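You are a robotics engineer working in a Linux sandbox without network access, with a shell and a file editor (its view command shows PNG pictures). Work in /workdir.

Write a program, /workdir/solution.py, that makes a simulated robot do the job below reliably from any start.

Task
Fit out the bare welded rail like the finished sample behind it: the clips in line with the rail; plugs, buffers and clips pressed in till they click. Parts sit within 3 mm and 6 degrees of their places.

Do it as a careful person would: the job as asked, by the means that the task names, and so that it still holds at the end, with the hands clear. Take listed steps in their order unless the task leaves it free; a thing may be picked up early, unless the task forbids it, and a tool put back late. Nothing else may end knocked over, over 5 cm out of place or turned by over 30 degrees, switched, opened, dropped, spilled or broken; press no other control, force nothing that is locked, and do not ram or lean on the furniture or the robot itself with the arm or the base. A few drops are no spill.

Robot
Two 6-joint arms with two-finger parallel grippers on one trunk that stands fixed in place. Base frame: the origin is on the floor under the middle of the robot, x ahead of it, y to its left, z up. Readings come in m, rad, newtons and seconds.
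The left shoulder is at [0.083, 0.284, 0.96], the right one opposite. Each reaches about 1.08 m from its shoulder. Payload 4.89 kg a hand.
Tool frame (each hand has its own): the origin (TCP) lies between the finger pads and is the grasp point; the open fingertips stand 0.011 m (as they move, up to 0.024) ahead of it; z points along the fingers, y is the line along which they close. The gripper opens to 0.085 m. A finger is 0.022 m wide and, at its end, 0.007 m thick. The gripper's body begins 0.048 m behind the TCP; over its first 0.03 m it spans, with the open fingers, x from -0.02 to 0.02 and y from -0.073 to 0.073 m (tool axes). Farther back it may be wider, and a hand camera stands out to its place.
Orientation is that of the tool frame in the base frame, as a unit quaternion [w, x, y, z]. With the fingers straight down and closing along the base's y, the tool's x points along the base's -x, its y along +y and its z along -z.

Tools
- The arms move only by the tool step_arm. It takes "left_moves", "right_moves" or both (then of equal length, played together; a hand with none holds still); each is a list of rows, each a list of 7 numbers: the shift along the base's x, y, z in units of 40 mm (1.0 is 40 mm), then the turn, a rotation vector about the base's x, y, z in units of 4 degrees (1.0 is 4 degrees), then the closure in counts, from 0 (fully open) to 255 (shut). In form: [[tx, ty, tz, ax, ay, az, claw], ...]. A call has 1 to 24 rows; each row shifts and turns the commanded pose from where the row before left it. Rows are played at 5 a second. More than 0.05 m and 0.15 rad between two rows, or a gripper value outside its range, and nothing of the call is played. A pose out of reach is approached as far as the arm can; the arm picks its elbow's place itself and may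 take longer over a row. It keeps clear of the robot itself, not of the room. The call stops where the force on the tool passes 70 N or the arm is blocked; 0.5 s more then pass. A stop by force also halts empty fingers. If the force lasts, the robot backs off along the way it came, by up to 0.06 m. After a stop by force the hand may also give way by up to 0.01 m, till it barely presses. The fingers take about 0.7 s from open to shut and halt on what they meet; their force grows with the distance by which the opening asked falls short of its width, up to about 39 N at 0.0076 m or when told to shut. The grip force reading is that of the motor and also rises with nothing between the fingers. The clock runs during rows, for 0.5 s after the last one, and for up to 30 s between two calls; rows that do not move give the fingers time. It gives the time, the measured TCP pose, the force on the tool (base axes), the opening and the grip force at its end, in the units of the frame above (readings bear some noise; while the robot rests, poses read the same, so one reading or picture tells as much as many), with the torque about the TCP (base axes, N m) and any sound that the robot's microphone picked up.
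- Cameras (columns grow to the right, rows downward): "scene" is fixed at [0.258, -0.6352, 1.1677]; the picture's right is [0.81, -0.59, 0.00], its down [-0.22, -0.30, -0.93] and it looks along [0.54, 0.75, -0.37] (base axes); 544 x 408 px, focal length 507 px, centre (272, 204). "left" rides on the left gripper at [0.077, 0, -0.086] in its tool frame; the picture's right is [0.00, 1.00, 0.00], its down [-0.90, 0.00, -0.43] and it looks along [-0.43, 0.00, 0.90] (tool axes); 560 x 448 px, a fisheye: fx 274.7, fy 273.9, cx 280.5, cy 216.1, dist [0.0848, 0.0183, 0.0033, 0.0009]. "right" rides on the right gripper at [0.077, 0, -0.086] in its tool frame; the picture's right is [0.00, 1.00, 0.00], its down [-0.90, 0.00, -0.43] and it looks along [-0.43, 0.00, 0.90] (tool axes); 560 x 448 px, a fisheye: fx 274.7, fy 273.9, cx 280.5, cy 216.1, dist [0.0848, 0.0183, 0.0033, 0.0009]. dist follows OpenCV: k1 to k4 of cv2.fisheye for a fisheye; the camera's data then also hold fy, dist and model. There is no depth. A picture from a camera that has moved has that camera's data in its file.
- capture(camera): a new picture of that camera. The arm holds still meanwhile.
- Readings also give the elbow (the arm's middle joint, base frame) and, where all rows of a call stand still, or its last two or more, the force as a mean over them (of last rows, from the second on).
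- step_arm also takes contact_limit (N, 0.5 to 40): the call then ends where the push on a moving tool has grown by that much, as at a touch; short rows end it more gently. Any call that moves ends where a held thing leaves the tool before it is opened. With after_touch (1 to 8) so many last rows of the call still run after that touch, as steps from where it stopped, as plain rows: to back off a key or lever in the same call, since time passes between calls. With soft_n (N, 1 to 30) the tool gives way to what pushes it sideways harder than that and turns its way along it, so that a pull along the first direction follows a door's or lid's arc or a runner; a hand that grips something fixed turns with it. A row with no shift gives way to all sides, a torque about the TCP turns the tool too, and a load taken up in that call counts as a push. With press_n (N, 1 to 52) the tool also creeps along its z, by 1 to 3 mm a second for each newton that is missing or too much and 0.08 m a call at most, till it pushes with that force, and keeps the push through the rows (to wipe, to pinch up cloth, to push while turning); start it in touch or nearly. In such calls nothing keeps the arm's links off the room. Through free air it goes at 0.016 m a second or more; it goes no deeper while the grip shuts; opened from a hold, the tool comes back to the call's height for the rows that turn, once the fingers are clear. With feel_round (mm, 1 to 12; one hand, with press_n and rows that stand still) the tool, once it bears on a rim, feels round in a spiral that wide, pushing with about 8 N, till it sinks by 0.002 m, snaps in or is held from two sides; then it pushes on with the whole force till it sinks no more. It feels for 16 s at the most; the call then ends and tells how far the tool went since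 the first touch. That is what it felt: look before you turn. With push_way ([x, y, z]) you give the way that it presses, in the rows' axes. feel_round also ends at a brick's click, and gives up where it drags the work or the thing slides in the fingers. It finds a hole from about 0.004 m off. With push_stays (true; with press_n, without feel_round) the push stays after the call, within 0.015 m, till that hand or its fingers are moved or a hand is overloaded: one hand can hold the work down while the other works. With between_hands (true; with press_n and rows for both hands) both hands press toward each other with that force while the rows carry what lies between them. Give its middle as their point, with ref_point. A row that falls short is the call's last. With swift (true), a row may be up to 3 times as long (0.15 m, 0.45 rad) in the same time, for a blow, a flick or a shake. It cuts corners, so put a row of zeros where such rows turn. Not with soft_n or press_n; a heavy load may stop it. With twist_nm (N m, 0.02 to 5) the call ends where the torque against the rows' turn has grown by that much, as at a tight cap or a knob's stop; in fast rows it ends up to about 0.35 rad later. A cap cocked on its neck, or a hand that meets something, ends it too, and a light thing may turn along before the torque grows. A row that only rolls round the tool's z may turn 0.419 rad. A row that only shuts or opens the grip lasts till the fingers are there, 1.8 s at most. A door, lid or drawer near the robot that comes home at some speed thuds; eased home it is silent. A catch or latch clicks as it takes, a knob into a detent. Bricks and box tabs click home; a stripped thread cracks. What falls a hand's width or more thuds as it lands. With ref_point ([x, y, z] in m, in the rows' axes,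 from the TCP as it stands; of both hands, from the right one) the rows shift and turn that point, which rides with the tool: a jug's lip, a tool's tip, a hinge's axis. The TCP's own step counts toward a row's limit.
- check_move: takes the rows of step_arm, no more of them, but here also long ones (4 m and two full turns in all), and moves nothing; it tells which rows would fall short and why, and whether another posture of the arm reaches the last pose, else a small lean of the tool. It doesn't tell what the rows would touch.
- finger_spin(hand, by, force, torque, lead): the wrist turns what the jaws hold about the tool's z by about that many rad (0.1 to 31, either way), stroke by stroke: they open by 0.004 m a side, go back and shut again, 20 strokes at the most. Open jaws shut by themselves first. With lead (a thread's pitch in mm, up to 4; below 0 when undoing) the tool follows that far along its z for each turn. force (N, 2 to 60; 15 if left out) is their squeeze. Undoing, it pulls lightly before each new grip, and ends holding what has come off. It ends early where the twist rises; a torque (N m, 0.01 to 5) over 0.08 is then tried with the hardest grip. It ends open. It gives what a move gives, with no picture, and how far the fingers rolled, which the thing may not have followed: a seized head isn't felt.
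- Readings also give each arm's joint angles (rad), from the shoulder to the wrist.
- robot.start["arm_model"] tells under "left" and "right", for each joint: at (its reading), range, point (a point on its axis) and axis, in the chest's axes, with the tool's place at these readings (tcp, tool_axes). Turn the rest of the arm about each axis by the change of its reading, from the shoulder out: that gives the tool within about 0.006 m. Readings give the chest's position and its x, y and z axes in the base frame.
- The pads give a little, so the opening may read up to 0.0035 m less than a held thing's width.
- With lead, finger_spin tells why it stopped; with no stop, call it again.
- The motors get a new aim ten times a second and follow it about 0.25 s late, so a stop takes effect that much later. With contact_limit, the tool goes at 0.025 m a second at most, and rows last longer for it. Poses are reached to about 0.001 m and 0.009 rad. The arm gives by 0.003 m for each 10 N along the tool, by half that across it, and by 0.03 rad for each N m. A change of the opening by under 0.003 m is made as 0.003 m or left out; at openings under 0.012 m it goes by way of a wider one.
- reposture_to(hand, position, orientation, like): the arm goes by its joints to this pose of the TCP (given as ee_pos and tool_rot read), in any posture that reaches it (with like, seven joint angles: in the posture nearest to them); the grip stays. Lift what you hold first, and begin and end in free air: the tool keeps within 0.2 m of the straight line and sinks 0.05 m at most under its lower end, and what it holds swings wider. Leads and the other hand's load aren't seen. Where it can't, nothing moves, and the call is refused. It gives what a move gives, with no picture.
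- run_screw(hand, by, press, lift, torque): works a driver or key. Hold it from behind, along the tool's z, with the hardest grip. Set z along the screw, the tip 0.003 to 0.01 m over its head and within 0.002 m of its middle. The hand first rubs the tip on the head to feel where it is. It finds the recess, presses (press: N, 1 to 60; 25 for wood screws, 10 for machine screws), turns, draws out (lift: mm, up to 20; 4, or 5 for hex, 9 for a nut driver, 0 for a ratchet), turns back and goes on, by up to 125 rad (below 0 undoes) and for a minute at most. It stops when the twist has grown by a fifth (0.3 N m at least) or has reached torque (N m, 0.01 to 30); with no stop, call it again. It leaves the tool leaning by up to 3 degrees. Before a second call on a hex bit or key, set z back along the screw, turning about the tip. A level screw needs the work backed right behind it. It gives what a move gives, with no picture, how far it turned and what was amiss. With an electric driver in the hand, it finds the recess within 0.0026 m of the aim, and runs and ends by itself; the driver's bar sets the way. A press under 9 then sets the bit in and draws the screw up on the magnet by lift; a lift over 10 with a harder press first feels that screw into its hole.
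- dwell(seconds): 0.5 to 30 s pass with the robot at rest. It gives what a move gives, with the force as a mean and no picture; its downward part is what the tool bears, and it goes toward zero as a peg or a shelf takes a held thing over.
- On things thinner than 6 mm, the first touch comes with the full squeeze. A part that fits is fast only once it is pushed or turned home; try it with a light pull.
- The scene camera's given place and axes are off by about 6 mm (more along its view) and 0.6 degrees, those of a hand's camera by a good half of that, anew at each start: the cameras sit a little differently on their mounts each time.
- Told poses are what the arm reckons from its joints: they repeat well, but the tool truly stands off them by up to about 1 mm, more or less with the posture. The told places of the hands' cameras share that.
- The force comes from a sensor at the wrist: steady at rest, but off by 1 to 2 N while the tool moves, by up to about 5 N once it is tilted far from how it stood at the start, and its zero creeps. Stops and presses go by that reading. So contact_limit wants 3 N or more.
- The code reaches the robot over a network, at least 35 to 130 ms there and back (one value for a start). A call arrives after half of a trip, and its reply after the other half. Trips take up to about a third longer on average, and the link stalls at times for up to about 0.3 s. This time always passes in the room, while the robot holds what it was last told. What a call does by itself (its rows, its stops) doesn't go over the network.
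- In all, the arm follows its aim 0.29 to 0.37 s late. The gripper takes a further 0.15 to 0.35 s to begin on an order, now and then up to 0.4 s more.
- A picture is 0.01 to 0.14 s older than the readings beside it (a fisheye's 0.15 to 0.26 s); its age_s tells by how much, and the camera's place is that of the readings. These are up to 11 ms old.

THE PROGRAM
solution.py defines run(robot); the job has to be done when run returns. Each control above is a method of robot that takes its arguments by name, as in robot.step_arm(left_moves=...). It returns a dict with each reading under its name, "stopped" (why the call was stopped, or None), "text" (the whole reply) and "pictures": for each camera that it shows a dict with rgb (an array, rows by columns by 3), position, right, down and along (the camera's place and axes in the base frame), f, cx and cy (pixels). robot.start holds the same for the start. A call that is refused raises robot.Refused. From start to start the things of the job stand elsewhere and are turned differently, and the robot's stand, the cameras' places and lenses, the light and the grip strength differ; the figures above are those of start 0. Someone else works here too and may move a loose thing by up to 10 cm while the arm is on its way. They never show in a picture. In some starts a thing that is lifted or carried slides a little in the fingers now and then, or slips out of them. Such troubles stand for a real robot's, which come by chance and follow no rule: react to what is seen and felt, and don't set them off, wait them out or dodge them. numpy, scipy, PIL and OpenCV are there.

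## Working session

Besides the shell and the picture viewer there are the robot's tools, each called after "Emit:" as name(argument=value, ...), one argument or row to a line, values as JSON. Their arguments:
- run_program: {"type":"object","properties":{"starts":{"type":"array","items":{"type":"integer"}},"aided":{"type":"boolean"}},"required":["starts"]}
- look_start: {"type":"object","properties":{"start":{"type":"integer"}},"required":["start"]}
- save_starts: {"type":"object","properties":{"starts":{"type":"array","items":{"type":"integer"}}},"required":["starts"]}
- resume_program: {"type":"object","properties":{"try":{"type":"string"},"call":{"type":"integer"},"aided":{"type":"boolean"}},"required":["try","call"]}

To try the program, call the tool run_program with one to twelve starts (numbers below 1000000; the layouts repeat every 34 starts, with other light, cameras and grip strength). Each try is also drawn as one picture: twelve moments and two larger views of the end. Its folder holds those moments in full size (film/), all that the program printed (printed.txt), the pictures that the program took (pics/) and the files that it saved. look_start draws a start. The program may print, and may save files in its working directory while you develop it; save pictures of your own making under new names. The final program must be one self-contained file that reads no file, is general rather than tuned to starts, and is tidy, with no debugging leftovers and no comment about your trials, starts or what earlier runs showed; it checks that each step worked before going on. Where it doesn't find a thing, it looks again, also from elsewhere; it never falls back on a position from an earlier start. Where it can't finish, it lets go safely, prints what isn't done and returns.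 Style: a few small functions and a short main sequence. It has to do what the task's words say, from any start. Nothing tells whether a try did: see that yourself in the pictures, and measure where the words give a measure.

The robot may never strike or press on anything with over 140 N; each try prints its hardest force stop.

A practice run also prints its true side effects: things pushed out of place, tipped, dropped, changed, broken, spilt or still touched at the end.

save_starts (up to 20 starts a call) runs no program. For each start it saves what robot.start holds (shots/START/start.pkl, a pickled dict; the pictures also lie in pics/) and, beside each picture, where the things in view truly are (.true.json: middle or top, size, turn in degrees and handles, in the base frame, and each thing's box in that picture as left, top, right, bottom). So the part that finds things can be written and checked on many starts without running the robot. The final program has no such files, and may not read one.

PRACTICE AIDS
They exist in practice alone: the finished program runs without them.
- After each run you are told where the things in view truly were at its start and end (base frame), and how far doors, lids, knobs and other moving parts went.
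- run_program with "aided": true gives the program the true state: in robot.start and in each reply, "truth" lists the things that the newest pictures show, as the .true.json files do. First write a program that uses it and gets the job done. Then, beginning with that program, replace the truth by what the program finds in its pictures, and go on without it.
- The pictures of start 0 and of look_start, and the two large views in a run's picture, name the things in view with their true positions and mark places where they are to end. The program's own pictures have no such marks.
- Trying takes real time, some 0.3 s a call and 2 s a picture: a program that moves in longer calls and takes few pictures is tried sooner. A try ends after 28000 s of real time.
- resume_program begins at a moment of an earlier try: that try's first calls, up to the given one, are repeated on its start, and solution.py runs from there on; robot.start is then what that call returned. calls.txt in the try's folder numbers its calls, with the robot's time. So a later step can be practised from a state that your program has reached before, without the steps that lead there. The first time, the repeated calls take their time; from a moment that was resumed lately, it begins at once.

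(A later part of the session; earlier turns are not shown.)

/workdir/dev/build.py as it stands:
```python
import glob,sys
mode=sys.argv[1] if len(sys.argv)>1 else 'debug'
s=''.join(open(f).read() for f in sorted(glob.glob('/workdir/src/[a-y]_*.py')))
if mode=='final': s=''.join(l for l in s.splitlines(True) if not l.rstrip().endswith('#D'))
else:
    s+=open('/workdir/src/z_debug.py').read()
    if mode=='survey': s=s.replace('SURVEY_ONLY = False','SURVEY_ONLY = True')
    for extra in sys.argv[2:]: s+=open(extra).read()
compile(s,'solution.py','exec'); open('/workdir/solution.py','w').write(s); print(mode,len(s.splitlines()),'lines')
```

```bash
cd /workdir; cat src/d_arm.py src/e_plan.py
```

```text
# ---------------------------------------------------------------- the arms

UPPER_ARM, FOREARM, WRIST_SIDE, WRIST_OUT, TOOL_LENGTH = 0.425, 0.392, 0.134, 0.1, 0.2421
OPEN = 0.085


class Trouble(Exception):
    """A step didn't work; the job goes on from a new look."""


class Stuck(Exception):
    """The job cannot go on."""


def claw_for(opening):
    return float(np.clip((OPEN - opening) * 3000, 0, 255))


def tool_pose(place, azimuth, lean):
    """Fingers down, leaning toward the azimuth; the camera is on the side opposite to it."""
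    z = heading(azimuth) * np.sin(lean) - UP * np.cos(lean)
    y = heading(azimuth + np.pi / 2)
    return frame(place, np.column_stack([np.cross(y, z), y, z]))


@lru_cache
def hand_points(opening):
    """Points on the outside of fingers, gripper body and camera, in the tool frame."""
    body = lathe(*[(43, z) for z in range(-72, -300, -22)], sides=12)
    return np.vstack([*fingers(opening), body, box((60, 81, 102), (-20, 0, 20), (-78, -99, -120)),
                      box((-61,), (-20, 0, 20), (-80, -102, -125))])


class Terrain:
    """Height map of the known things, with three widths of margin round them."""
    CELL, CORNER = 2 * MM, np.array([0.3, -0.8])

    def __init__(self, things):
        heights = np.full((800, 600), TABLE, np.float32)
        for solid in sorted((s for thing in things for s in thing.solids()), key=lambda s: s[:, 2].max()):
            outline = cv2.convexHull(((solid[:, :2] - self.CORNER) / self.CELL).round().astype(np.int32))
            cv2.fillConvexPoly(heights, outline, solid[:, 2].max())
        disc = cv2.getStructuringElement(cv2.MORPH_ELLIPSE, (7, 7))
        self.tight = cv2.dilate(heights, disc[2:5, 2:5])
        self.roomy = cv2.dilate(self.tight, disc)
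        self.wide = cv2.dilate(self.roomy, disc, iterations=8)

    def height(self, points, heights):
        cells = np.clip(((points[..., :2] - self.CORNER) / self.CELL).round().astype(int), 0, [599, 799])
        return heights[cells[..., 1], cells[..., 0]]

    def clearance(self, points, heights):
        return (points[..., 2] - self.height(points, heights)).min(-1)


class Arm:
    """One arm with its gripper and camera. Both arms share the dict of newest readings."""

    def __init__(self, robot, name, readings):
        self.robot, self.name, self.readings = robot, name, readings
        self.side = 1 if name == 'left' else -1
        self.base = np.array([0.06, 0.42 * self.side, 0.96])
        self.claw, self.clicks, self.mount, self.failed_at = 0, 0, np.eye(4), []
        self.free_force = np.zeros(3)

    def pose(self):
        w, x, y, z = self.readings[self.name + '_tool_rot']
        return frame(self.readings[self.name + '_ee_pos'], Rotation.from_quat([x, y, z, w]).as_matrix())

    def opening(self):
        return self.readings[self.name + '_grip_width']

    def load(self):
        """The force on the tool, counted from what it was in free air at the end of the last travel."""
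        return self.readings[self.name + '_force'] - self.free_force

    def posture(self, poses):
        """For tool poses, elbow up: joint angles, whether they are in reach, and where the wrist's housings are."""
        x, y, z, place = np.moveaxis(poses[..., :3, :], -1, 0)
        wrist = place - TOOL_LENGTH * z - self.base
        span = np.linalg.norm(wrist[..., :2], axis=-1)
        swing = bearing(wrist) + self.side * np.arcsin(np.minimum(1, WRIST_SIDE / span))
        out, across = heading(swing), heading(swing + np.pi / 2)
        pitch = np.arctan2(dot(z, out), -z[..., 2])
        link = out * np.cos(pitch)[..., None] + UP * np.sin(pitch)[..., None]
        inner = wrist - WRIST_OUT * link
        reach, rise = dot(inner, out), inner[..., 2]
        bend = (reach ** 2 + rise ** 2 - UPPER_ARM ** 2 - FOREARM ** 2) / (2 * UPPER_ARM * FOREARM)
        elbow = np.arccos(np.clip(bend, -1, 1))
        shoulder = np.arctan2(reach, rise) - np.arctan2(FOREARM * np.sin(elbow), UPPER_ARM + FOREARM * bend)
        roll = self.side * np.arctan2(-dot(link, y), -dot(link, x))
        joints = np.stack([swing, shoulder, elbow, pitch, np.arcsin(dot(z, across)), roll], -1)
        housings = [wrist] + [inner + share * self.side * WRIST_SIDE * across for share in (0, 0.5, 1)]
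        return joints, (bend > -0.8) & (bend < 0.965) & (abs(roll) < 2.98), self.base + np.stack(housings, -2)

    def tool_at(self, joints):
        swing, shoulder, elbow, pitch, yaw, roll = joints
        out, across = heading(swing), heading(swing + np.pi / 2)
        forearm = sum(length * (out * np.sin(angle) + UP * np.cos(angle))
                      for length, angle in ((UPPER_ARM, shoulder), (FOREARM, shoulder + elbow)))
        link = out * np.cos(pitch) + UP * np.sin(pitch)
        z = (out * np.sin(pitch) - UP * np.cos(pitch)) * np.cos(yaw) + across * np.sin(yaw)
        x = apply(turn(-self.side * roll * z), -link)
        place = self.base + forearm - self.side * WRIST_SIDE * across + WRIST_OUT * link + TOOL_LENGTH * z
        return frame(place, np.column_stack([x, np.cross(z, x), z]))

    def play(self, rows, **options):
        """Play rows of (shift, turn); False if the robot stopped them."""
        rows = [[*map(float, shift / 0.04), *map(float, rotvec / (4 * DEG)), self.claw] for shift, rotvec in rows]
        for first in range(0, len(rows), 24):
            try:
                reply = self.robot.step_arm(**{self.name + '_moves': rows[first:first + 24]}, **options)
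            except self.robot.Refused as refusal:
                raise Trouble(f'the robot refused a move: {refusal}')
            self.readings.update(reply)
            self.clicks += 'snap' in str(reply.get('heard'))
            if reply['stopped']:
                return False
        return True

    def shift(self, by, rows=1, **options):
        return self.play([(np.array(by) / rows, np.zeros(3))] * rows, **options)

    def follow(self, poses, step=0.04, rest=0, **options):
        rows = []
        for here, there in zip([self.pose(), *poses], poses):
            shift, rotvec = gap(here, there)
            count = int(np.ceil(max(np.linalg.norm(shift) / step, np.linalg.norm(rotvec) / 0.14) - 1e-3))
            rows += [(shift / max(count, 1), rotvec / max(count, 1))] * count
        return self.play(rows + [np.zeros((2, 3))] * rest, **options)

    def settle(self, goal):
        """Take out what a move fell short by."""
        for _ in range(3):
            if np.linalg.norm(gap(self.pose(), goal)[0]) > 0.3 * MM:
                self.follow([goal], rest=1)

    def travel(self, goal, terrain, load):
        """Go to a pose by the lowest arc of the joints that clears the terrain with hand and load."""
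        points = np.vstack([hand_points(round(self.opening(), 3)), load])
        for level in np.arange(TABLE, 1.1, 0.015):
            ends = [self.raised(pose, level) for pose in (self.pose(), goal)]
            count = int(np.abs(ends[1] - ends[0]) @ [20, 12, 12, 4, 4, 7]) + 2
            path = [self.tool_at(joints) for joints in np.linspace(*ends, count)]
            if terrain.clearance(apply(np.array(path), points), terrain.roomy).min() > 0.015:
                break
        arrived = self.follow(self.thinned(path) + [goal], rest=2)
        if not arrived or np.linalg.norm(gap(self.pose(), goal)[0]) > 0.006:
            raise Trouble(f'the {self.name} arm did not arrive: {self.readings["stopped"]}')
        self.free_force = np.array(self.readings[self.name + '_force'])

    def raised(self, pose, level):
        """Joint angles for a pose lifted to a level, drawn in toward the shoulder as far as needed."""
        pose = lifted(pose, max(0, level - pose[2, 3]))
        inward = unit(self.base - pose[:3, 3]) * [1, 1, 0]
        for back, roll in product(np.arange(0, 0.3, 0.01), (0, 0.3, -0.3)):
            joints, in_reach, _ = self.posture(frame(back * inward) @ pose @ turn(roll * UP))
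            if in_reach:
                return joints
        raise Trouble(f'the {self.name} arm is out of its working posture')

    @staticmethod
    def thinned(path):
        """The poses of a fine path that are about one row apart."""
        kept = path[:1]
        for pose, following in zip(path, path[1:]):
            shift, rotvec = gap(kept[-1], following)
            if np.linalg.norm(shift) > 0.04 or np.linalg.norm(rotvec) > 0.14:
                kept.append(pose)
        return kept + path[-1:]

    def grip(self, opening):
        self.claw = claw_for(opening)
        self.shift((0, 0, 0))

    def shot(self):
        return self.robot.capture(camera=self.name)['pictures'][self.name], self.pose(), self.opening()

    def view(self):
        return View(*self.shot(), self.mount)


# ---------------------------------------------------------------- planning

LEANS = np.array([0, 12, -12, 24, -24, 37, -37, 45, -45, 53, -53]) * DEG
SLACK = 10 * MM      # how much wider than a part the fingers stand before and after holding it


@dataclass
class Grip:
    """A way to hold a part."""
    kind: Kind
    hold: np.ndarray             # the part's pose in the tool frame
    width: float
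    cost: float
    least: float                 # the narrowest opening that counts as holding it


@dataclass
class Move(Grip):
    """A grip with which an arm takes a part and brings it to a seat or, with no seat, to a free spot."""
    arm: Arm = None
    pick: np.ndarray = None      # the tool's pose at the beginning
    goal: np.ndarray = None      # the part's pose at the end
    short: float = 0.0           # how far above the goal the fingers have to stop
    seat: Seat = None


def cheapest(moves):
    return min((move for move in moves if move and move.cost < np.inf), key=lambda move: move.cost, default=None)


def pinch(spot, depth, width, azimuth, lean):
    """Tool pose with the pads centred on a spot and their lowest corner some depth below it."""
    way, slope = -1 if lean < 0 else 1, np.tan(abs(lean)) + 1e-9
    middle = (min(depth / slope, 0.022 / np.cos(lean) - depth * slope) - depth * slope) / 2
    corner = spot - depth * UP - way * middle * heading(azimuth)
    return tool_pose(corner, azimuth, lean) @ frame([-way * 0.011, 0, -fingertip(width)])


def hover(pose, rise=0.07):
    """A pose above a working pose from which the camera sees the work past the fingertips."""
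    return frame(rise * (UP - (pose[2, 0] > 0) * pose[:3, 2] * [1.3, 1.3, 0])) @ pose


def repeats(poses, earlier):
    """For each pose, how many of the earlier ones are much like it."""
    return sum((abs(poses - old)[:, :3] < [0.3, 0.3, 0.3, 0.03]).all((1, 2)) for old in earlier)


def strain(arm, poses, opening, terrain):
    """How awkward it is to work at each tool pose; infinite where it is out of reach or something is in the way."""
    joints, in_reach, housings = arm.posture(poses)
    _, _, elbow, pitch, _, roll = joints.T
    points = apply(poses, hand_points(round(opening, 3)))
    free = (terrain.clearance(points, terrain.tight) > 0.5 * MM) & (terrain.clearance(housings, terrain.wide) > 0.07)
    cramped = terrain.clearance(points, terrain.roomy) < 0.5 * MM
    cost = (cramped + 2 * repeats(poses, arm.failed_at) + 1 + poses[:, 2, 2]
            + 3 * np.maximum(0, 0.9 - elbow) + np.maximum(0, -0.4 - pitch) + 0.03 * roll ** 2
            + 3 * np.maximum(0, abs(roll) - 2.7) + 0.1 * abs(poses - arm.pose()).max((1, 2)))
    return np.where(free & in_reach & arm.posture(lifted(poses, 0.08))[1], cost, np.inf)


def grips(kind, pose, ground):
    """The ways to hold a part squarely where it lies."""
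    floor = pose[2, 3] if pose[2, 2] > 0.9 else ground
    axes = [axis for axis in range(3) if abs(pose[2, axis]) < 0.1 and (axis != 1 or kind is CLIP)]
    for axis, way, lean in product(axes, (1,) if abs(pose[2, 2]) > 0.9 else (1, -1), LEANS):
        width = kind.high[axis] - kind.low[axis]
        spot = apply(pose, (kind.middle[2] if axis == 2 else kind.grip) * UP)
        depth = min(spot[2] - floor - 2 * MM, 10 * MM)
        tool = pinch(spot, depth, width, bearing(way * pose[:3, axis]) - np.pi / 2, lean)
        yield Grip(kind, np.linalg.inv(tool) @ pose, width, 1.5 * (axis > 0), width - 3 * MM)


def holding(arm, grip, poses, terrain, leeway=MM):
    """For each pose of a part: the cost of holding it there, the tool's pose, and how far short of it to stop."""
    tools = poses[:, None] @ grip.kind.spins @ np.linalg.inv(grip.hold)
    costs, shorts = np.full(tools.shape[:2], np.inf), np.zeros(tools.shape[:2])
    usable = (abs(tools[..., 2, 1]) < 0.1) & (tools[..., 2, 2] < -np.cos(54 * DEG))
    usable[usable] = arm.posture(tools[usable])[1]
    if usable.any():
        points = np.vstack([hand_points(round(grip.width + extra, 3)) for extra in (0, SLACK)])
        short = np.maximum(0, 1.5 * MM - terrain.clearance(apply(tools[usable], points), terrain.tight))
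        cost = strain(arm, lifted(tools[usable], short), grip.width + SLACK, terrain) + 60 * short
        costs[usable], shorts[usable] = np.where(short < leeway, cost, np.inf), short
    best = np.arange(len(poses)), costs.argmin(1)
    return costs[best], tools[best], shorts[best]


def picks(arms, ways, part, terrain):
    """The beginnings of moves: each arm with each of these grips that it can take the part with."""
    for grip, arm in product(ways, arms):
        (cost,), (tool,), _ = holding(arm, grip, part.pose[None], terrain)
        if cost < np.inf:
            yield Move(**dict(vars(grip), cost=grip.cost + cost), arm=arm, pick=tool)


def rough_picks(arms, part, ground, doubt, terrain):
    """Moves that get hold of a part at any angle, off its middle or only just, good enough to bring it clear.
    Where its place is in doubt, the fingers come down that much wider apart."""
    head, points = apply(part.pose, part.kind.grip * UP), apply(part.pose, part.kind.points)
    depths = np.minimum([9 * MM, 4 * MM], head[2] - ground - 2 * MM)
    ways = np.array(list(product(np.arange(-13, 54, 6) * DEG, np.array([0, 5, -5, 9, -9]) * MM, depths)))
    for azimuth in np.arange(0, 360, 7.5) * DEG:
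        side = heading(azimuth + np.pi / 2)
        span = (points - head) @ side
        spot, width = head + side * (span.min() + span.max()) / 2, np.ptp(span)
        tools = np.array([pinch(spot + off * heading(azimuth), deep, width, azimuth, lean) for lean, off, deep in ways])
        above = apply(tools, hand_points(OPEN))[..., 2].min(1) > ground - 5 * MM
        poorness = np.where(above, 4 + 100 * (width + abs(ways[:, 1]) - ways[:, 2]), np.inf)
        for arm in arms:
            costs = poorness + strain(arm, tools, width + doubt + SLACK, terrain)
            tool = tools[costs.argmin()]
            if costs.min() < np.inf:
                yield Move(part.kind, np.linalg.inv(tool) @ part.pose, width + doubt, costs.min(), 7 * MM, arm, tool)


def carried(move, goals, terrain, onward=0, seats=None):
    """The move, carried on to the best of these goals; onward is the cost of what follows from each."""
    if not len(goals):
        return None
    leeway = min(-move.kind.low[2] - 5 * MM, 25 * MM) if seats else 10 * MM
    costs, tools, shorts = holding(move.arm, move, goals, terrain, leeway)
    best = np.argmin(costs + onward)
    return replace(move, cost=move.cost + (costs + onward)[best], hold=np.linalg.inv(tools[best]) @ goals[best],
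                   goal=goals[best], short=shorts[best], seat=seats and seats[best])


def free_spots(bench, terrain):
    """Places on the table before the rail with room round them, the handiest first."""
    spots = box(range(640, 900, 40), range(-400, 401, 40), [TABLE / MM])
    rings = lathe((25, 0), (50, 0))
    spots = spots[[bench.on_table(spot + rings) for spot in spots] & (terrain.height(spots, terrain.wide) < TABLE + MM)]
    return spots[np.argsort(np.linalg.norm((spots - [0.76, 0, TABLE]) * [1, 0.5, 1], axis=1))]


def stopovers(arms, part, spots, seats, targets, terrain):
    """Ever more poses in which to set a part down on its way to these seats, with the cost of going on from each."""
    kind, goals, onward = part.kind, np.empty((0, 4, 4)), np.empty(0)
    for rest in [rest for rest in kind.rests[:2] if rest[2, 2] > -0.3] + [frame(axes=part.pose[:3, :3])]:
        rest = resting(kind, rest, TABLE)
        yaws = range(0, 90 if abs(rest[2, 2]) > 0.9 else 360, 30)
        poses = np.array([frame(spot * [1, 1, 0]) @ turn(yaw * DEG * UP) @ rest for spot in spots for yaw in yaws])
        costs = np.full(len(poses), np.inf)
        for grip, arm in product(grips(kind, rest, TABLE), arms):
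            move = Move(**vars(grip), arm=arm)
            last = cheapest([carried(move, targets, terrain, seats=seats), carried(move, goals, terrain, onward)])
            if last:
                costs = np.minimum(costs, 1 + last.cost + holding(arm, grip, poses, terrain)[0])
        ranked = np.argsort(costs.reshape(len(spots), -1), 0, 'stable') * len(yaws) + np.arange(len(yaws))
        best = [i for i in ranked.flat[:100] if costs[i] < np.inf]
        goals, onward = np.vstack([goals, poses[best]]), np.append(onward, costs[best])
        if part.pose[2, 2] < -0.9 and abs(rest[2, 2]) < 0.9:      # turned a little too little, it falls into this rest
            tipped = [resting(kind, spun(pose, 17 * DEG * unit(np.cross(UP, pose[:3, 2]))), TABLE) for pose in poses]
            goals, onward = np.vstack([goals, np.array(tipped)[best]]), np.append(onward, costs[best] + 1)
        yield goals, onward


def plan(bench, arms, part, seats):
    """The best move that gets a part to one of these seats, or a step nearer to one; None if there is none."""
    terrain = Terrain(bench.known(but=part))
    ground = terrain.height(part.middle(), terrain.tight)
    ground = ground if ground < apply(part.pose, part.kind.points)[:, 2].min() + 12 * MM else TABLE
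    targets = np.array([bench.seat_pose(seat) for seat in seats])
    doubt = 16 * MM * bench.on_rail(part)
    moves = [] if doubt else list(picks(arms, grips(part.kind, part.pose, ground), part, terrain))
    best = cheapest(carried(move, targets, terrain, seats=seats) for move in moves)
    spots = [] if best and best.cost < 4 else free_spots(bench, terrain)[:40]
    if not len(spots):
        return best
    for goals, onward in stopovers(arms, part, spots, seats, targets, terrain):
        best = cheapest([best, *(carried(move, goals, terrain, onward) for move in moves)])
        if best:
            return best
    rough = rough_picks(arms, part, ground, doubt, terrain)
    return cheapest(carried(move, goals, terrain, onward) for move in sorted(rough, key=lambda move: move.cost)[:12])


def easiest(arms, poses, costs):
    """The arm and the pose with the lowest of the costs, given per arm; None if all are infinite."""
    which, best = np.unravel_index(np.argmin(costs), (len(arms), len(poses)))
    return (arms[which], poses[best]) if costs[which][best] < np.inf else None


def press_pose(arms, kind, seat_pose, terrain):
    """Arm and tool pose that put the shut fingertips on the top of a seated part."""
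    top = apply(seat_pose, kind.high[2] * UP)
    azimuths = bearing((seat_pose @ kind.spins)[:, :3, 1])
    poses = np.array([pinch(top, 0, 0, azimuth, lean) for azimuth, lean in product(azimuths, LEANS)])
    costs = [strain(arm, poses, 0, terrain) + 0.2 * abs(poses - arm.pose()).max((1, 2)) for arm in arms]
    best = easiest(arms, poses, costs)
    if not best:
        raise Trouble(f'no room to press the {kind.name}')
    return best


def viewpoint(arms, target, terrain, slant, used):
    """Arm and tool pose that show a target from about this slant; rather not one that was used before."""
    ways = np.array(list(product(range(-180, 180, 30), range(-36, 61, 12)))) * DEG
    for distance in (0.27, 0.37, 0.5, 0.7):
        poses = np.array([tool_pose(target - distance * tool_pose(target, *way)[:3, 2], *(way - [0, 12 * DEG]))
                          for way in ways]) @ frame(-CAMERA_PLACE)
        roomy = terrain.clearance(apply(poses, hand_points(OPEN)), terrain.wide) > 0.02
        costs = np.where(roomy, 2 * abs(abs(ways[:, 1]) - slant) + 2 * repeats(poses, used), np.inf)
        best = easiest(arms, poses, [costs + strain(arm, poses, OPEN, terrain) for arm in arms])
        if best:
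            return best
    raise Trouble('no way to look there')
```

```bash
cd /workdir; cat src/f_job.py src/z_debug.py; cat dev/x_drop.py
```

```text
# ---------------------------------------------------------------- the job

PECKS = sorted(([i * 1.4 + j % 2 * 0.7, j * 1.2] for i in range(-3, 4) for j in range(-2, 3)),
               key=lambda p: np.hypot(p[0], 1.6 * p[1]))[:27]
SEARCH = [(0.95, 0.2), (0.95, -0.2), (0.75, 0), (0.75, 0.35), (0.75, -0.35), (1.05, 0), (1.0, 0.4), (1.0, -0.4)]


class Job:
    def __init__(self, robot):
        self.robot, self.bench = robot, Bench()
        readings = dict(robot.start)
        self.arms = [Arm(robot, name, readings) for name in ('left', 'right')]
        self.held, self.aims, self.looked = None, [], []
        self.searches, self.troubles, self.rail_checked = 0, 0, False

    # -- getting about and looking

    def go(self, arm, pose):
        """Move one arm, with the other one out of its way."""
        terrain = Terrain(self.bench.known())
        for other in self.arms:
            if other is not arm:
                self.park(other)
        while terrain.clearance(apply(pose, hand_points(round(arm.opening(), 3))), terrain.tight) < 0:
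            pose = lifted(pose, 0.015)
        arm.travel(pose, terrain, apply(self.held.hold, self.held.kind.points) if self.held else np.empty((0, 3)))

    def park(self, arm):
        home = tool_pose([0.5, 0.5 * arm.side, 1.05], 0, 0)
        if apart(arm.pose(), home) > 0.02:
            arm.travel(home, Terrain(self.bench.known()), np.empty((0, 3)))

    def look(self, target, slant=0.0):
        """Look at a place, from somewhere new each time."""
        arm, pose = viewpoint(self.arms, target, Terrain(self.bench.known()), slant, self.looked)
        self.looked.append(pose)
        arm.claw = claw_for(OPEN)
        self.go(arm, pose)
        view = arm.view()
        self.bench.observe(view)
        return view

    def survey(self):
        """Look over the whole table with both hands, and calibrate their cameras on the way."""
        far, near = [], []
        for arm in self.arms:
            shots = []
            arm.grip(OPEN)
            for x, z, lean in ((0.68, 1.06, 40 * DEG), (0.70, 1.00, 12 * DEG)):
                self.go(arm, tool_pose([x, 0.18 * arm.side, z], 0, lean))
                shots.append(arm.shot())
            pictures = [self.robot.start['pictures'][arm.name]] + [shot[0] for shot in shots]
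            brightest = dict(pictures[1], rgb=np.max([picture['rgb'] for picture in pictures], 0))
            arm.mount = calibrate(View(brightest, *shots[0][1:], np.eye(4)), OPEN)
            far.append(View(*shots[0], arm.mount))
            near.append(View(*shots[1], arm.mount))
        self.bench.views = far + near
        self.bench.observe(*self.bench.views)

    def search(self):
        """Look at the next of some places on the rail and all over the table."""
        places = list(apply(self.bench.one(RAIL).pose, np.array([*MOUTHS, 0 * UP]))) if self.bench.seats else []
        places += [np.array([x, y, TABLE]) for x, y in SEARCH]
        if self.searches >= 2 * len(places):
            raise Stuck('the search found nothing more')
        self.searches += 1
        self.look(places[(self.searches - 1) % len(places)])

    def check_rail(self):
        """Make sure of the rail's place, and see which of its holes are still open."""
        bench, rail = self.bench, self.bench.one(RAIL)
        view = self.look(rail.pose[:3, 3], 25 * DEG)
        seen = bench.seek_rail(view)
        if not bench.seats and seen < len(HOLES):
            bench.forget(rail)
        if rail not in bench.things or seen < len(bench.open_holes()) - 2 or bare_share(view, rail) > 0.12:
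            raise Trouble('the rail is not where it was seen')
        bench.sight_rail(view)
        bench.check_bushes(view)
        self.rail_checked = True

    def read_seats(self):
        """The seats, with the kind of part that the sample has in each."""
        views, stand = self.bench.views, self.bench.one(STAND)
        for _ in range(4):
            kinds = next(filter(None, (read_sample(view, stand) for view in views)), None)
            if kinds:
                self.bench.seats = [Seat(PLUG, mouth) for mouth in MOUTHS]
                self.bench.seats += [Seat(kind, HOLES[i] * X, i) for i, kind in enumerate(kinds)]
                note('surveyed', bench=self.bench)  #D
                return
            views = [self.look(apply(stand.pose, 0.045 * UP), 55 * DEG)]
        raise Stuck('the sample cannot be read')

    # -- handling the parts

    def inspect(self, part, move, seats):
        """Look closely at a part from over its pick pose, and plan again by what that shows."""
        for _ in range(3):
            arm, planned = move.arm, move.pick
            self.aims, arm.claw = [(arm, planned)], claw_for(move.width + SLACK)
            self.go(arm, hover(planned))
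            view = arm.view()
            self.bench.observe(view)
            if not self.bench.confirm(view, part):
                self.bench.forget(part)
                raise Trouble(f'the {part.kind.name} is no longer where it was')
            note('hover', part=part, arm=arm)  #D
            move = plan(self.bench, self.arms, part, seats)
            if not move:
                raise Trouble(f'no way to take the {part.kind.name}')
            if move.arm is arm and np.abs(move.pick - planned).max() < 0.35 and apart(move.pick, planned) < 0.02:
                break
        note('move', move=move)  #D
        return move

    def grasp(self, move):
        arm = move.arm
        self.aims, arm.claw = [(arm, move.pick)], claw_for(move.width + SLACK)
        self.go(arm, lifted(move.pick, 0.025))
        down = arm.follow([move.pick], 0.005, contact_limit=12) or gap(arm.pose(), move.pick)[0][2] > -2 * MM
        if down:
            arm.settle(move.pick)
            off = apply(np.linalg.inv(arm.pose()), move.pick[:3, 3])
            move.hold = frame(off * [1, 0, 1]) @ move.hold
            arm.grip(0)
        note('gripped', arm=arm, move=move)  #D
        if not down or not move.least < arm.opening() < move.width + 2 * MM:
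            self.bench.refuted.append(move.pick @ move.hold)
            raise Trouble(f'missed the {move.kind.name}')

    def take(self, part, move):
        try:
            self.grasp(move)
        finally:
            self.bench.forget(part)
        move.arm.follow([lifted(move.arm.pose(), 0.02)], 0.01, rest=2)
        note('lifted', load=move.arm.load())  #D
        if move.arm.load()[2] < -4:
            move.arm.follow([move.pick], 0.005)
            raise Trouble(f'the {move.kind.name} is stuck to something heavy')
        self.held = move
        self.check_hold()

    def still_held(self):
        return self.held and self.held.arm.opening() > self.held.least - 2 * MM

    def check_hold(self):
        if not self.still_held():
            raise Trouble(f'the {self.held.kind.name} has slipped out of the fingers')

    def let_go(self, move):
        self.held = None
        move.arm.grip(move.width + SLACK)
        move.arm.shift((0, 0, 0), 2)
        move.arm.shift(0.04 * UP, 3)

    def set_down(self, tool):
        """Lower the held part to this tool pose, or till it touches, and leave it there."""
        arm = self.held.arm
        self.aims.append((arm, tool))
        self.go(arm, lifted(tool, 0.02))
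        self.check_hold()
        arm.follow([tool], 0.004, contact_limit=5)
        self.let_go(self.held)

    def move_aside(self, move):
        self.set_down(lifted(move.goal @ np.linalg.inv(move.hold), move.short + 0.5 * MM))
        self.bench.things.append(Thing(move.kind, move.goal))

    def insert(self, move):
        """Carry the held part to its seat, feel it into the hole and press it home if the grip allows."""
        arm, seat, rail, stem = move.arm, move.seat, self.bench.one(RAIL), -move.kind.low[2]
        on_rail = np.linalg.inv(rail.pose) @ move.goal
        self.aims.append((arm, move.goal @ np.linalg.inv(move.hold)))
        self.go(arm, hover(lifted(move.goal @ np.linalg.inv(move.hold), stem), 0.055))
        self.check_hold()
        view = arm.view()
        if bare_share(view, rail) > 0.25:
            raise Trouble('the rail has moved')
        self.bench.sight_rail(view)
        note('held', arm=arm, move=move)  #D
        seated, clicks = rail.pose @ on_rail @ np.linalg.inv(move.hold), arm.clicks
        self.go(arm, lifted(seated, stem + 0.035))
        seat.tries += 1
        if not arm.follow([lifted(seated, stem + 6 * MM)], 0.005, contact_limit=8):
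            raise Trouble(f'the {seat.kind.name} was stopped on the way down')
        if not self.peck(seated, stem, max(move.short, 0.5 * MM if seat.kind is BUSH else 2.5 * MM)):
            raise Trouble(f'the {seat.kind.name} does not go into its hole')
        seat.filled = True
        if seat.kind is BUSH:
            seat.done = arm.pose()[2, 3] - seated[2, 3] < move.short + 3 * MM
        elif move.short < 0.5 * MM:
            seat.done = self.press(arm, clicks)
        self.let_go(move)

    def peck(self, seated, stem, stop):
        """Lower the held part's stem at points round the aim till it sinks in."""
        arm, side, top = self.held.arm, seated[:3, 1], stem + 3.5 * MM
        for along, across in PECKS:
            aim = frame((along * np.cross(side, UP) + across * side) * MM + top * UP) @ seated
            arm.follow([aim], 0.01, rest=1)
            arm.settle(aim)
            arm.shift((stop - top) * UP, int((top - stop) / (3 * MM)) + 1, contact_limit=8)
            self.check_hold()
            height = arm.pose()[2, 3] - seated[2, 3]
            note('peck', arm=arm, at=(along, across), depth=stem - height, aim=aim)  #D
            if height < stem - 3.8 * MM:
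                return True
            arm.shift(max(0, top - height) * UP)
        return False

    def press(self, arm, clicks):
        """Push straight down, harder step by step, till a further click is heard; then ease off."""
        for _ in range(16):
            load = arm.load()
            if arm.clicks > clicks or load[2] > 52 or not arm.shift(load * [0.25, 0.25, 0] * MM - 4 * MM * UP, 2):
                break
        note('pressed', arm=arm, load=arm.load(), click=arm.clicks > clicks)  #D
        for _ in range(5):
            if arm.load()[2] > 7:
                arm.shift(0.45 * MM * arm.load(), 2)
        return arm.clicks > clicks

    def press_home(self, seat):
        """Press a part that stands loose in its hole; if that fails, it has to be found anew."""
        seat.tries += 1
        pose, terrain = self.bench.seat_pose(seat), Terrain(self.bench.known(but=seat))
        clip = Thing(CLIP, lifted(pose, 2 * MM))
        move = seat.kind is CLIP and cheapest(picks(self.arms, grips(CLIP, clip.pose, TABLE), clip, terrain))
        try:
            seat.done = move and self.press_held(move) or self.press_top(seat.kind, pose, terrain)
        finally:
            seat.filled = seat.done
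        if not seat.done:
            raise Trouble(f'the {seat.kind.name} has not gone home')

    def press_held(self, move):
        """Press a clip held by its ends, which keeps it in line with the rail."""
        clicks = move.arm.clicks
        self.grasp(move)
        home = self.press(move.arm, clicks)
        self.let_go(move)
        return home

    def press_top(self, kind, pose, terrain):
        """Press with the shut fingertips. A bush has no click: it is home if it is felt at the right height."""
        arm, tool = press_pose(self.arms, kind, pose, terrain)
        self.aims, arm.claw, clicks = [(arm, tool)], claw_for(0), arm.clicks
        self.go(arm, lifted(tool, 0.018))
        arm.settle(lifted(tool, 0.018))
        touched = not arm.shift(-0.027 * UP, 9, contact_limit=6)
        note('touch', arm=arm, height=arm.pose()[2, 3] - tool[2, 3], tool=tool)  #D
        home = touched and (abs(arm.pose()[2, 3] - tool[2, 3]) < 3 * MM if kind is BUSH else self.press(arm, clicks))
        arm.shift(0.04 * UP, 3)
        return home

    def fit_next(self, todo):
        """Bring a part to its seat or a step nearer, strays on the rail first; False if none can be taken."""
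        for parts in (list(filter(self.bench.on_rail, self.bench.things)), *map(self.bench.all, PARTS)):
            seats = {part: [seat for seat in todo if seat.kind is part.kind] for part in parts}
            moves = {part: plan(self.bench, self.arms, part, seats[part]) for part in parts if seats[part]}
            part = min(filter(moves.get, moves), key=lambda part: moves[part].cost, default=None)
            if part:
                move = self.inspect(part, moves[part], seats[part])
                self.take(part, move)
                self.insert(move) if move.seat else self.move_aside(move)
                return True
        return False

    # -- the sequence

    def todo(self):
        return [seat for seat in self.bench.seats if not seat.done and seat.tries < 8]

    def step(self):
        """Do the next thing that is due; False once a last look shows nothing left to do."""
        bench, todo, self.aims = self.bench, self.todo(), []
        if self.troubles > 20:
            raise Stuck('too much has gone wrong')
        if not bench.views:
            self.survey()
        elif not (bench.one(RAIL) and bench.one(STAND)):
            self.search()
        elif not self.rail_checked:
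            self.check_rail()
        elif not bench.seats:
            self.read_seats()
        elif not todo:
            self.check_rail()
            return bool(self.todo())
        elif any(seat.filled for seat in todo):
            self.press_home(next(seat for seat in todo if seat.filled))
        elif bench.missing() and self.searches < 4 or not self.fit_next(todo):
            self.search()
        return True

    def recover(self):
        """After trouble: shun the poses tried, put back what is held, draw clear and look at the place."""
        for arm, pose in self.aims if self.still_held() or not self.held else ():
            arm.failed_at.append(pose)
        with suppress(Trouble):
            if self.still_held():
                self.held.arm.shift(0.02 * UP, 2)
                self.set_down(lifted(self.held.pick, MM))
        self.held, self.searches, self.rail_checked = None, 0, False
        self.troubles += 1
        for arm in self.arms:
            if arm.pose()[2, 3] < 0.95:
                arm.grip(min(OPEN, arm.opening() + SLACK))
                arm.shift(0.05 * UP, 3)
                self.look(arm.pose()[:3, 3] * [1, 1, 0] + TABLE * UP)

    def finish(self):
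        """Take both hands clear and tell what isn't done."""
        for arm in self.arms:
            with suppress(Trouble):
                self.park(arm)
        left = [seat.kind.name for seat in self.bench.seats if not seat.done] if self.bench.seats else ['everything']
        print('Not done: ' + ', '.join(left) if left else 'The rail is fitted out like the sample.')


def run(robot):
    job = Job(robot)
    for _ in range(120):
        try:
            if not job.step():
                break
        except Trouble as trouble:
            print('Trouble:', trouble)
            with suppress(Trouble):
                job.recover()
        except Stuck as reason:
            print('Giving up:', reason)
            break
    job.finish()


import pickle, time, traceback
SURVEY_ONLY = False
_LOG, _STATE = [], dict(truth=None, read=None, calls=0, t0=time.process_time())
_NAME = {'plug': 'tube plug', 'bush': 'collar bush', 'buffer': 'rubber buffer', 'clip': 'cable clip', 'rail': 'welded rail'}
np.set_printoptions(suppress=True, precision=1, linewidth=200)


def _err(kind, pose):
    c = [k for k in _STATE['truth'] or [] if k['name'] == _NAME.get(kind.name, kind.name)]
    if not c:
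        return ''
    m = apply(pose, kind.middle)
    k = min(c, key=lambda k: np.linalg.norm(m - k['centre']))
    return f"err {(m - k['centre']) * 1000} y{k['yaw']:.0f} t{k['tilt']}"


def _al(p):
    return f"az {np.degrees(bearing(p[:3, 1])) - 90:.0f} lean {np.degrees(np.arcsin(-p[2, 0])):.0f}"


def _say(s):
    open('trace.txt', 'a').write(s + '\n')


_print = print


def print(*a):
    _say(' '.join(map(str, a))); _print(f"[{_STATE['calls']}]", ' '.join(map(str, a))[:900 if 'Traceback' in str(a[0]) else 70])


def note(tag, **k):
    r, a = _STATE['read'], k.get('arm')
    s = ''
    if tag == 'hover':
        p = k['part']; s = f"{p.kind.name} {p.middle() * 1000} tilt {np.degrees(np.arccos(p.pose[2, 2])):.0f} x {np.degrees(bearing(p.pose[:3, 0])):.0f} {_err(p.kind, p.pose)}"
    elif tag == 'move':
        m = k['move']; s = f"{m.arm.name} cost {m.cost:.1f} pick {_al(m.pick)} -> {m.seat and m.seat.place * 1000} {m.goal[:2, 3] * 1000} {_al(m.goal @ np.linalg.inv(m.hold))} short {m.short * 1000:.1f}"
    elif tag == 'gripped':
        s = f"w {a.opening() * 1000:.1f} off {gap(k['move'].pick, a.pose())[0] * 1000} f {a.load()}"
    elif tag == 'sighted':
        p = k['bench'].one(RAIL).pose; s = f"{sorted(k['seen'])} {p[:3, 3] * 1000} {np.degrees(bearing(p[:3, 0])):.1f} {_err(RAIL, p)}"
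    elif tag == 'held':
        s = _err(k['move'].kind, a.pose() @ k['move'].hold)
        if not s: return
    elif tag == 'peck':
        s = f"{np.array(k['at'])} depth {k['depth'] * 1000:.1f} off {gap(k['aim'], a.pose())[0][:2] * 1000} f {a.load()} tq {np.array(r[a.name + '_ft_torque']) * 100}"
    elif tag == 'pressed':
        s = f"{k['load']} click {k['click']}"
    elif tag == 'touch':
        s = f"{a.name} {_al(k['tool'])} height {k['height'] * 1000:.1f}"
    elif tag == 'surveyed':
        b = k['bench']; s = ' '.join(t.kind.name for t in b.things) + ' | ' + ' '.join(f"{x.kind.name}{x.hole}" for x in b.seats)
    else:
        s = ' '.join(f'{n}={v}' for n, v in k.items() if n != 'arm')
    _LOG.append(dict(cam=None, tag=tag, text=s, move=k.get('move') and dict(hold=k['move'].hold.copy(), width=k['move'].width, kind=k['move'].kind.name)))
    _say(f"[{_STATE['calls']} {r['time']:.0f}s] {tag} {s}")


class _Proxy:
    def __init__(self, robot):
        self.robot, self.start, self.Refused = robot, robot.start, robot.Refused
        _STATE['read'] = {k: v for k, v in robot.start.items() if k not in ('pictures', 'arm_model')}
        for h in ('left', 'right'):
            if h in robot.start.get('pictures', {}):
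                _LOG.append(dict(cam=h, tag='start', pic=robot.start['pictures'][h], truth=robot.start.get('truth'), read=_STATE['read']))

    def step_arm(self, **k):
        r = self.robot.step_arm(**k); _STATE['calls'] += 1
        _STATE['read'] = {n: v for n, v in r.items() if n != 'pictures'}
        if r['stopped'] and 'contact_limit' not in k or r.get('heard') not in (None, 'snap'):
            _say(f"[{_STATE['calls']} {r['time']:.0f}s] STOP/HEARD {r['stopped']} {r.get('heard')}")
        return r

    def capture(self, camera):
        r = self.robot.capture(camera=camera); _STATE['calls'] += 1; _STATE['truth'] = r.get('truth')
        _LOG.append(dict(cam=camera, tag=str(_STATE['calls']), pic=r['pictures'][camera], truth=r.get('truth'), read=_STATE['read']))
        return r


_run = run


def run(robot):
    try:
        _run(_Proxy(robot))
    except Exception:
        print(traceback.format_exc()[-900:])
    finally:
        pickle.dump(_LOG, open('log.pkl', 'wb'))
        print(f"END t={_STATE['read']['time']:.0f} cpu={time.process_time() - _STATE['t0']:.0f}")


_ins, _step, _D = Job.insert, _Proxy.step_arm, dict(armed=False, rng=None, n=0)


def _insert(self, move):
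    if _D['rng'] is None:
        _D['rng'] = np.random.default_rng(int(self.robot.start['pictures']['left']['rgb'].sum()))
    g = _D['rng']
    if _D['n'] < 5 and g.random() < (0.6 if move.kind in (CLIP, PLUG) else 0.35):
        _D['n'] += 1
        mode = g.choice(['path', 'path', 'path', 'hover', 'near'])
        _say(f'DROP {move.kind.name} {mode}')
        arm, stem = move.arm, -move.kind.low[2]
        seated = move.goal @ np.linalg.inv(move.hold)
        _D.update(armed=mode == 'path', arm=arm, width=move.width)
        self.go(arm, hover(lifted(seated, stem), 0.055))
        if mode == 'near':
            _D['armed'] = True
            self.go(arm, lifted(seated, stem + 0.012))
        arm.grip(move.width + 0.012); arm.shift((0, 0, 0), 2); arm.grip(0)
        raise Trouble(f'test drop {move.kind.name}')
    _ins(self, move)


def _step_arm(self, **k):
    key = _D['armed'] and _D['arm'].name + '_moves'
    if key in k:
        _D['armed'] = False
        rows = [list(r) for r in k[key]]
        i = int(_D['rng'].integers(len(rows)))
        rows = rows[:i] + [r[:6] + [claw_for(_D['width'] + 0.012)] for r in (rows[i:] + [[0] * 7] * 3)[:4]]
        _step(self, **{key: rows[:24]})
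        return dict(_step(self, **{key: [[0] * 6 + [255]]}), stopped='test drop')
    return _step(self, **k)


Job.insert, _Proxy.step_arm = _insert, _step_arm
```

```bash
cd /workdir; python3 dev/build.py final; grep -n -E "note\(|#D|pickle|open\(|trace|truth|start [0-9]" solution.py; python3 -m pyflakes solution.py 2>&1 | head; awk 'length>120' solution.py | wc -l; grep -n "#" solution.py | grep -v -- "---" ; cp solution.py final_v5.py
```

```text
final 1418 lines
python3.13: No module named pyflakes
0
103:    rests: tuple = ((0, 0),)      # stable poses, likeliest first, as turns about x and y in degrees
104:    symmetry: int = 2             # equal poses in a turn about its z; 0 if round
105:    grip: float = 0.0             # height at which the pads take it
144:    patches: tuple = ()           # the cut-outs of the last pictures that it was fitted to
886:SLACK = 10 * MM      # how much wider than a part the fingers stand before and after holding it
893:    hold: np.ndarray             # the part's pose in the tool frame
896:    least: float                 # the narrowest opening that counts as holding it
903:    pick: np.ndarray = None      # the tool's pose at the beginning
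904:    goal: np.ndarray = None      # the part's pose at the end
905:    short: float = 0.0           # how far above the goal the fingers have to stop
1034:        if part.pose[2, 2] < -0.9 and abs(rest[2, 2]) < 0.9:      # turned a little too little, it falls into this rest
1107:    # -- getting about and looking
1185:    # -- handling the parts
1353:    # -- the sequence
```

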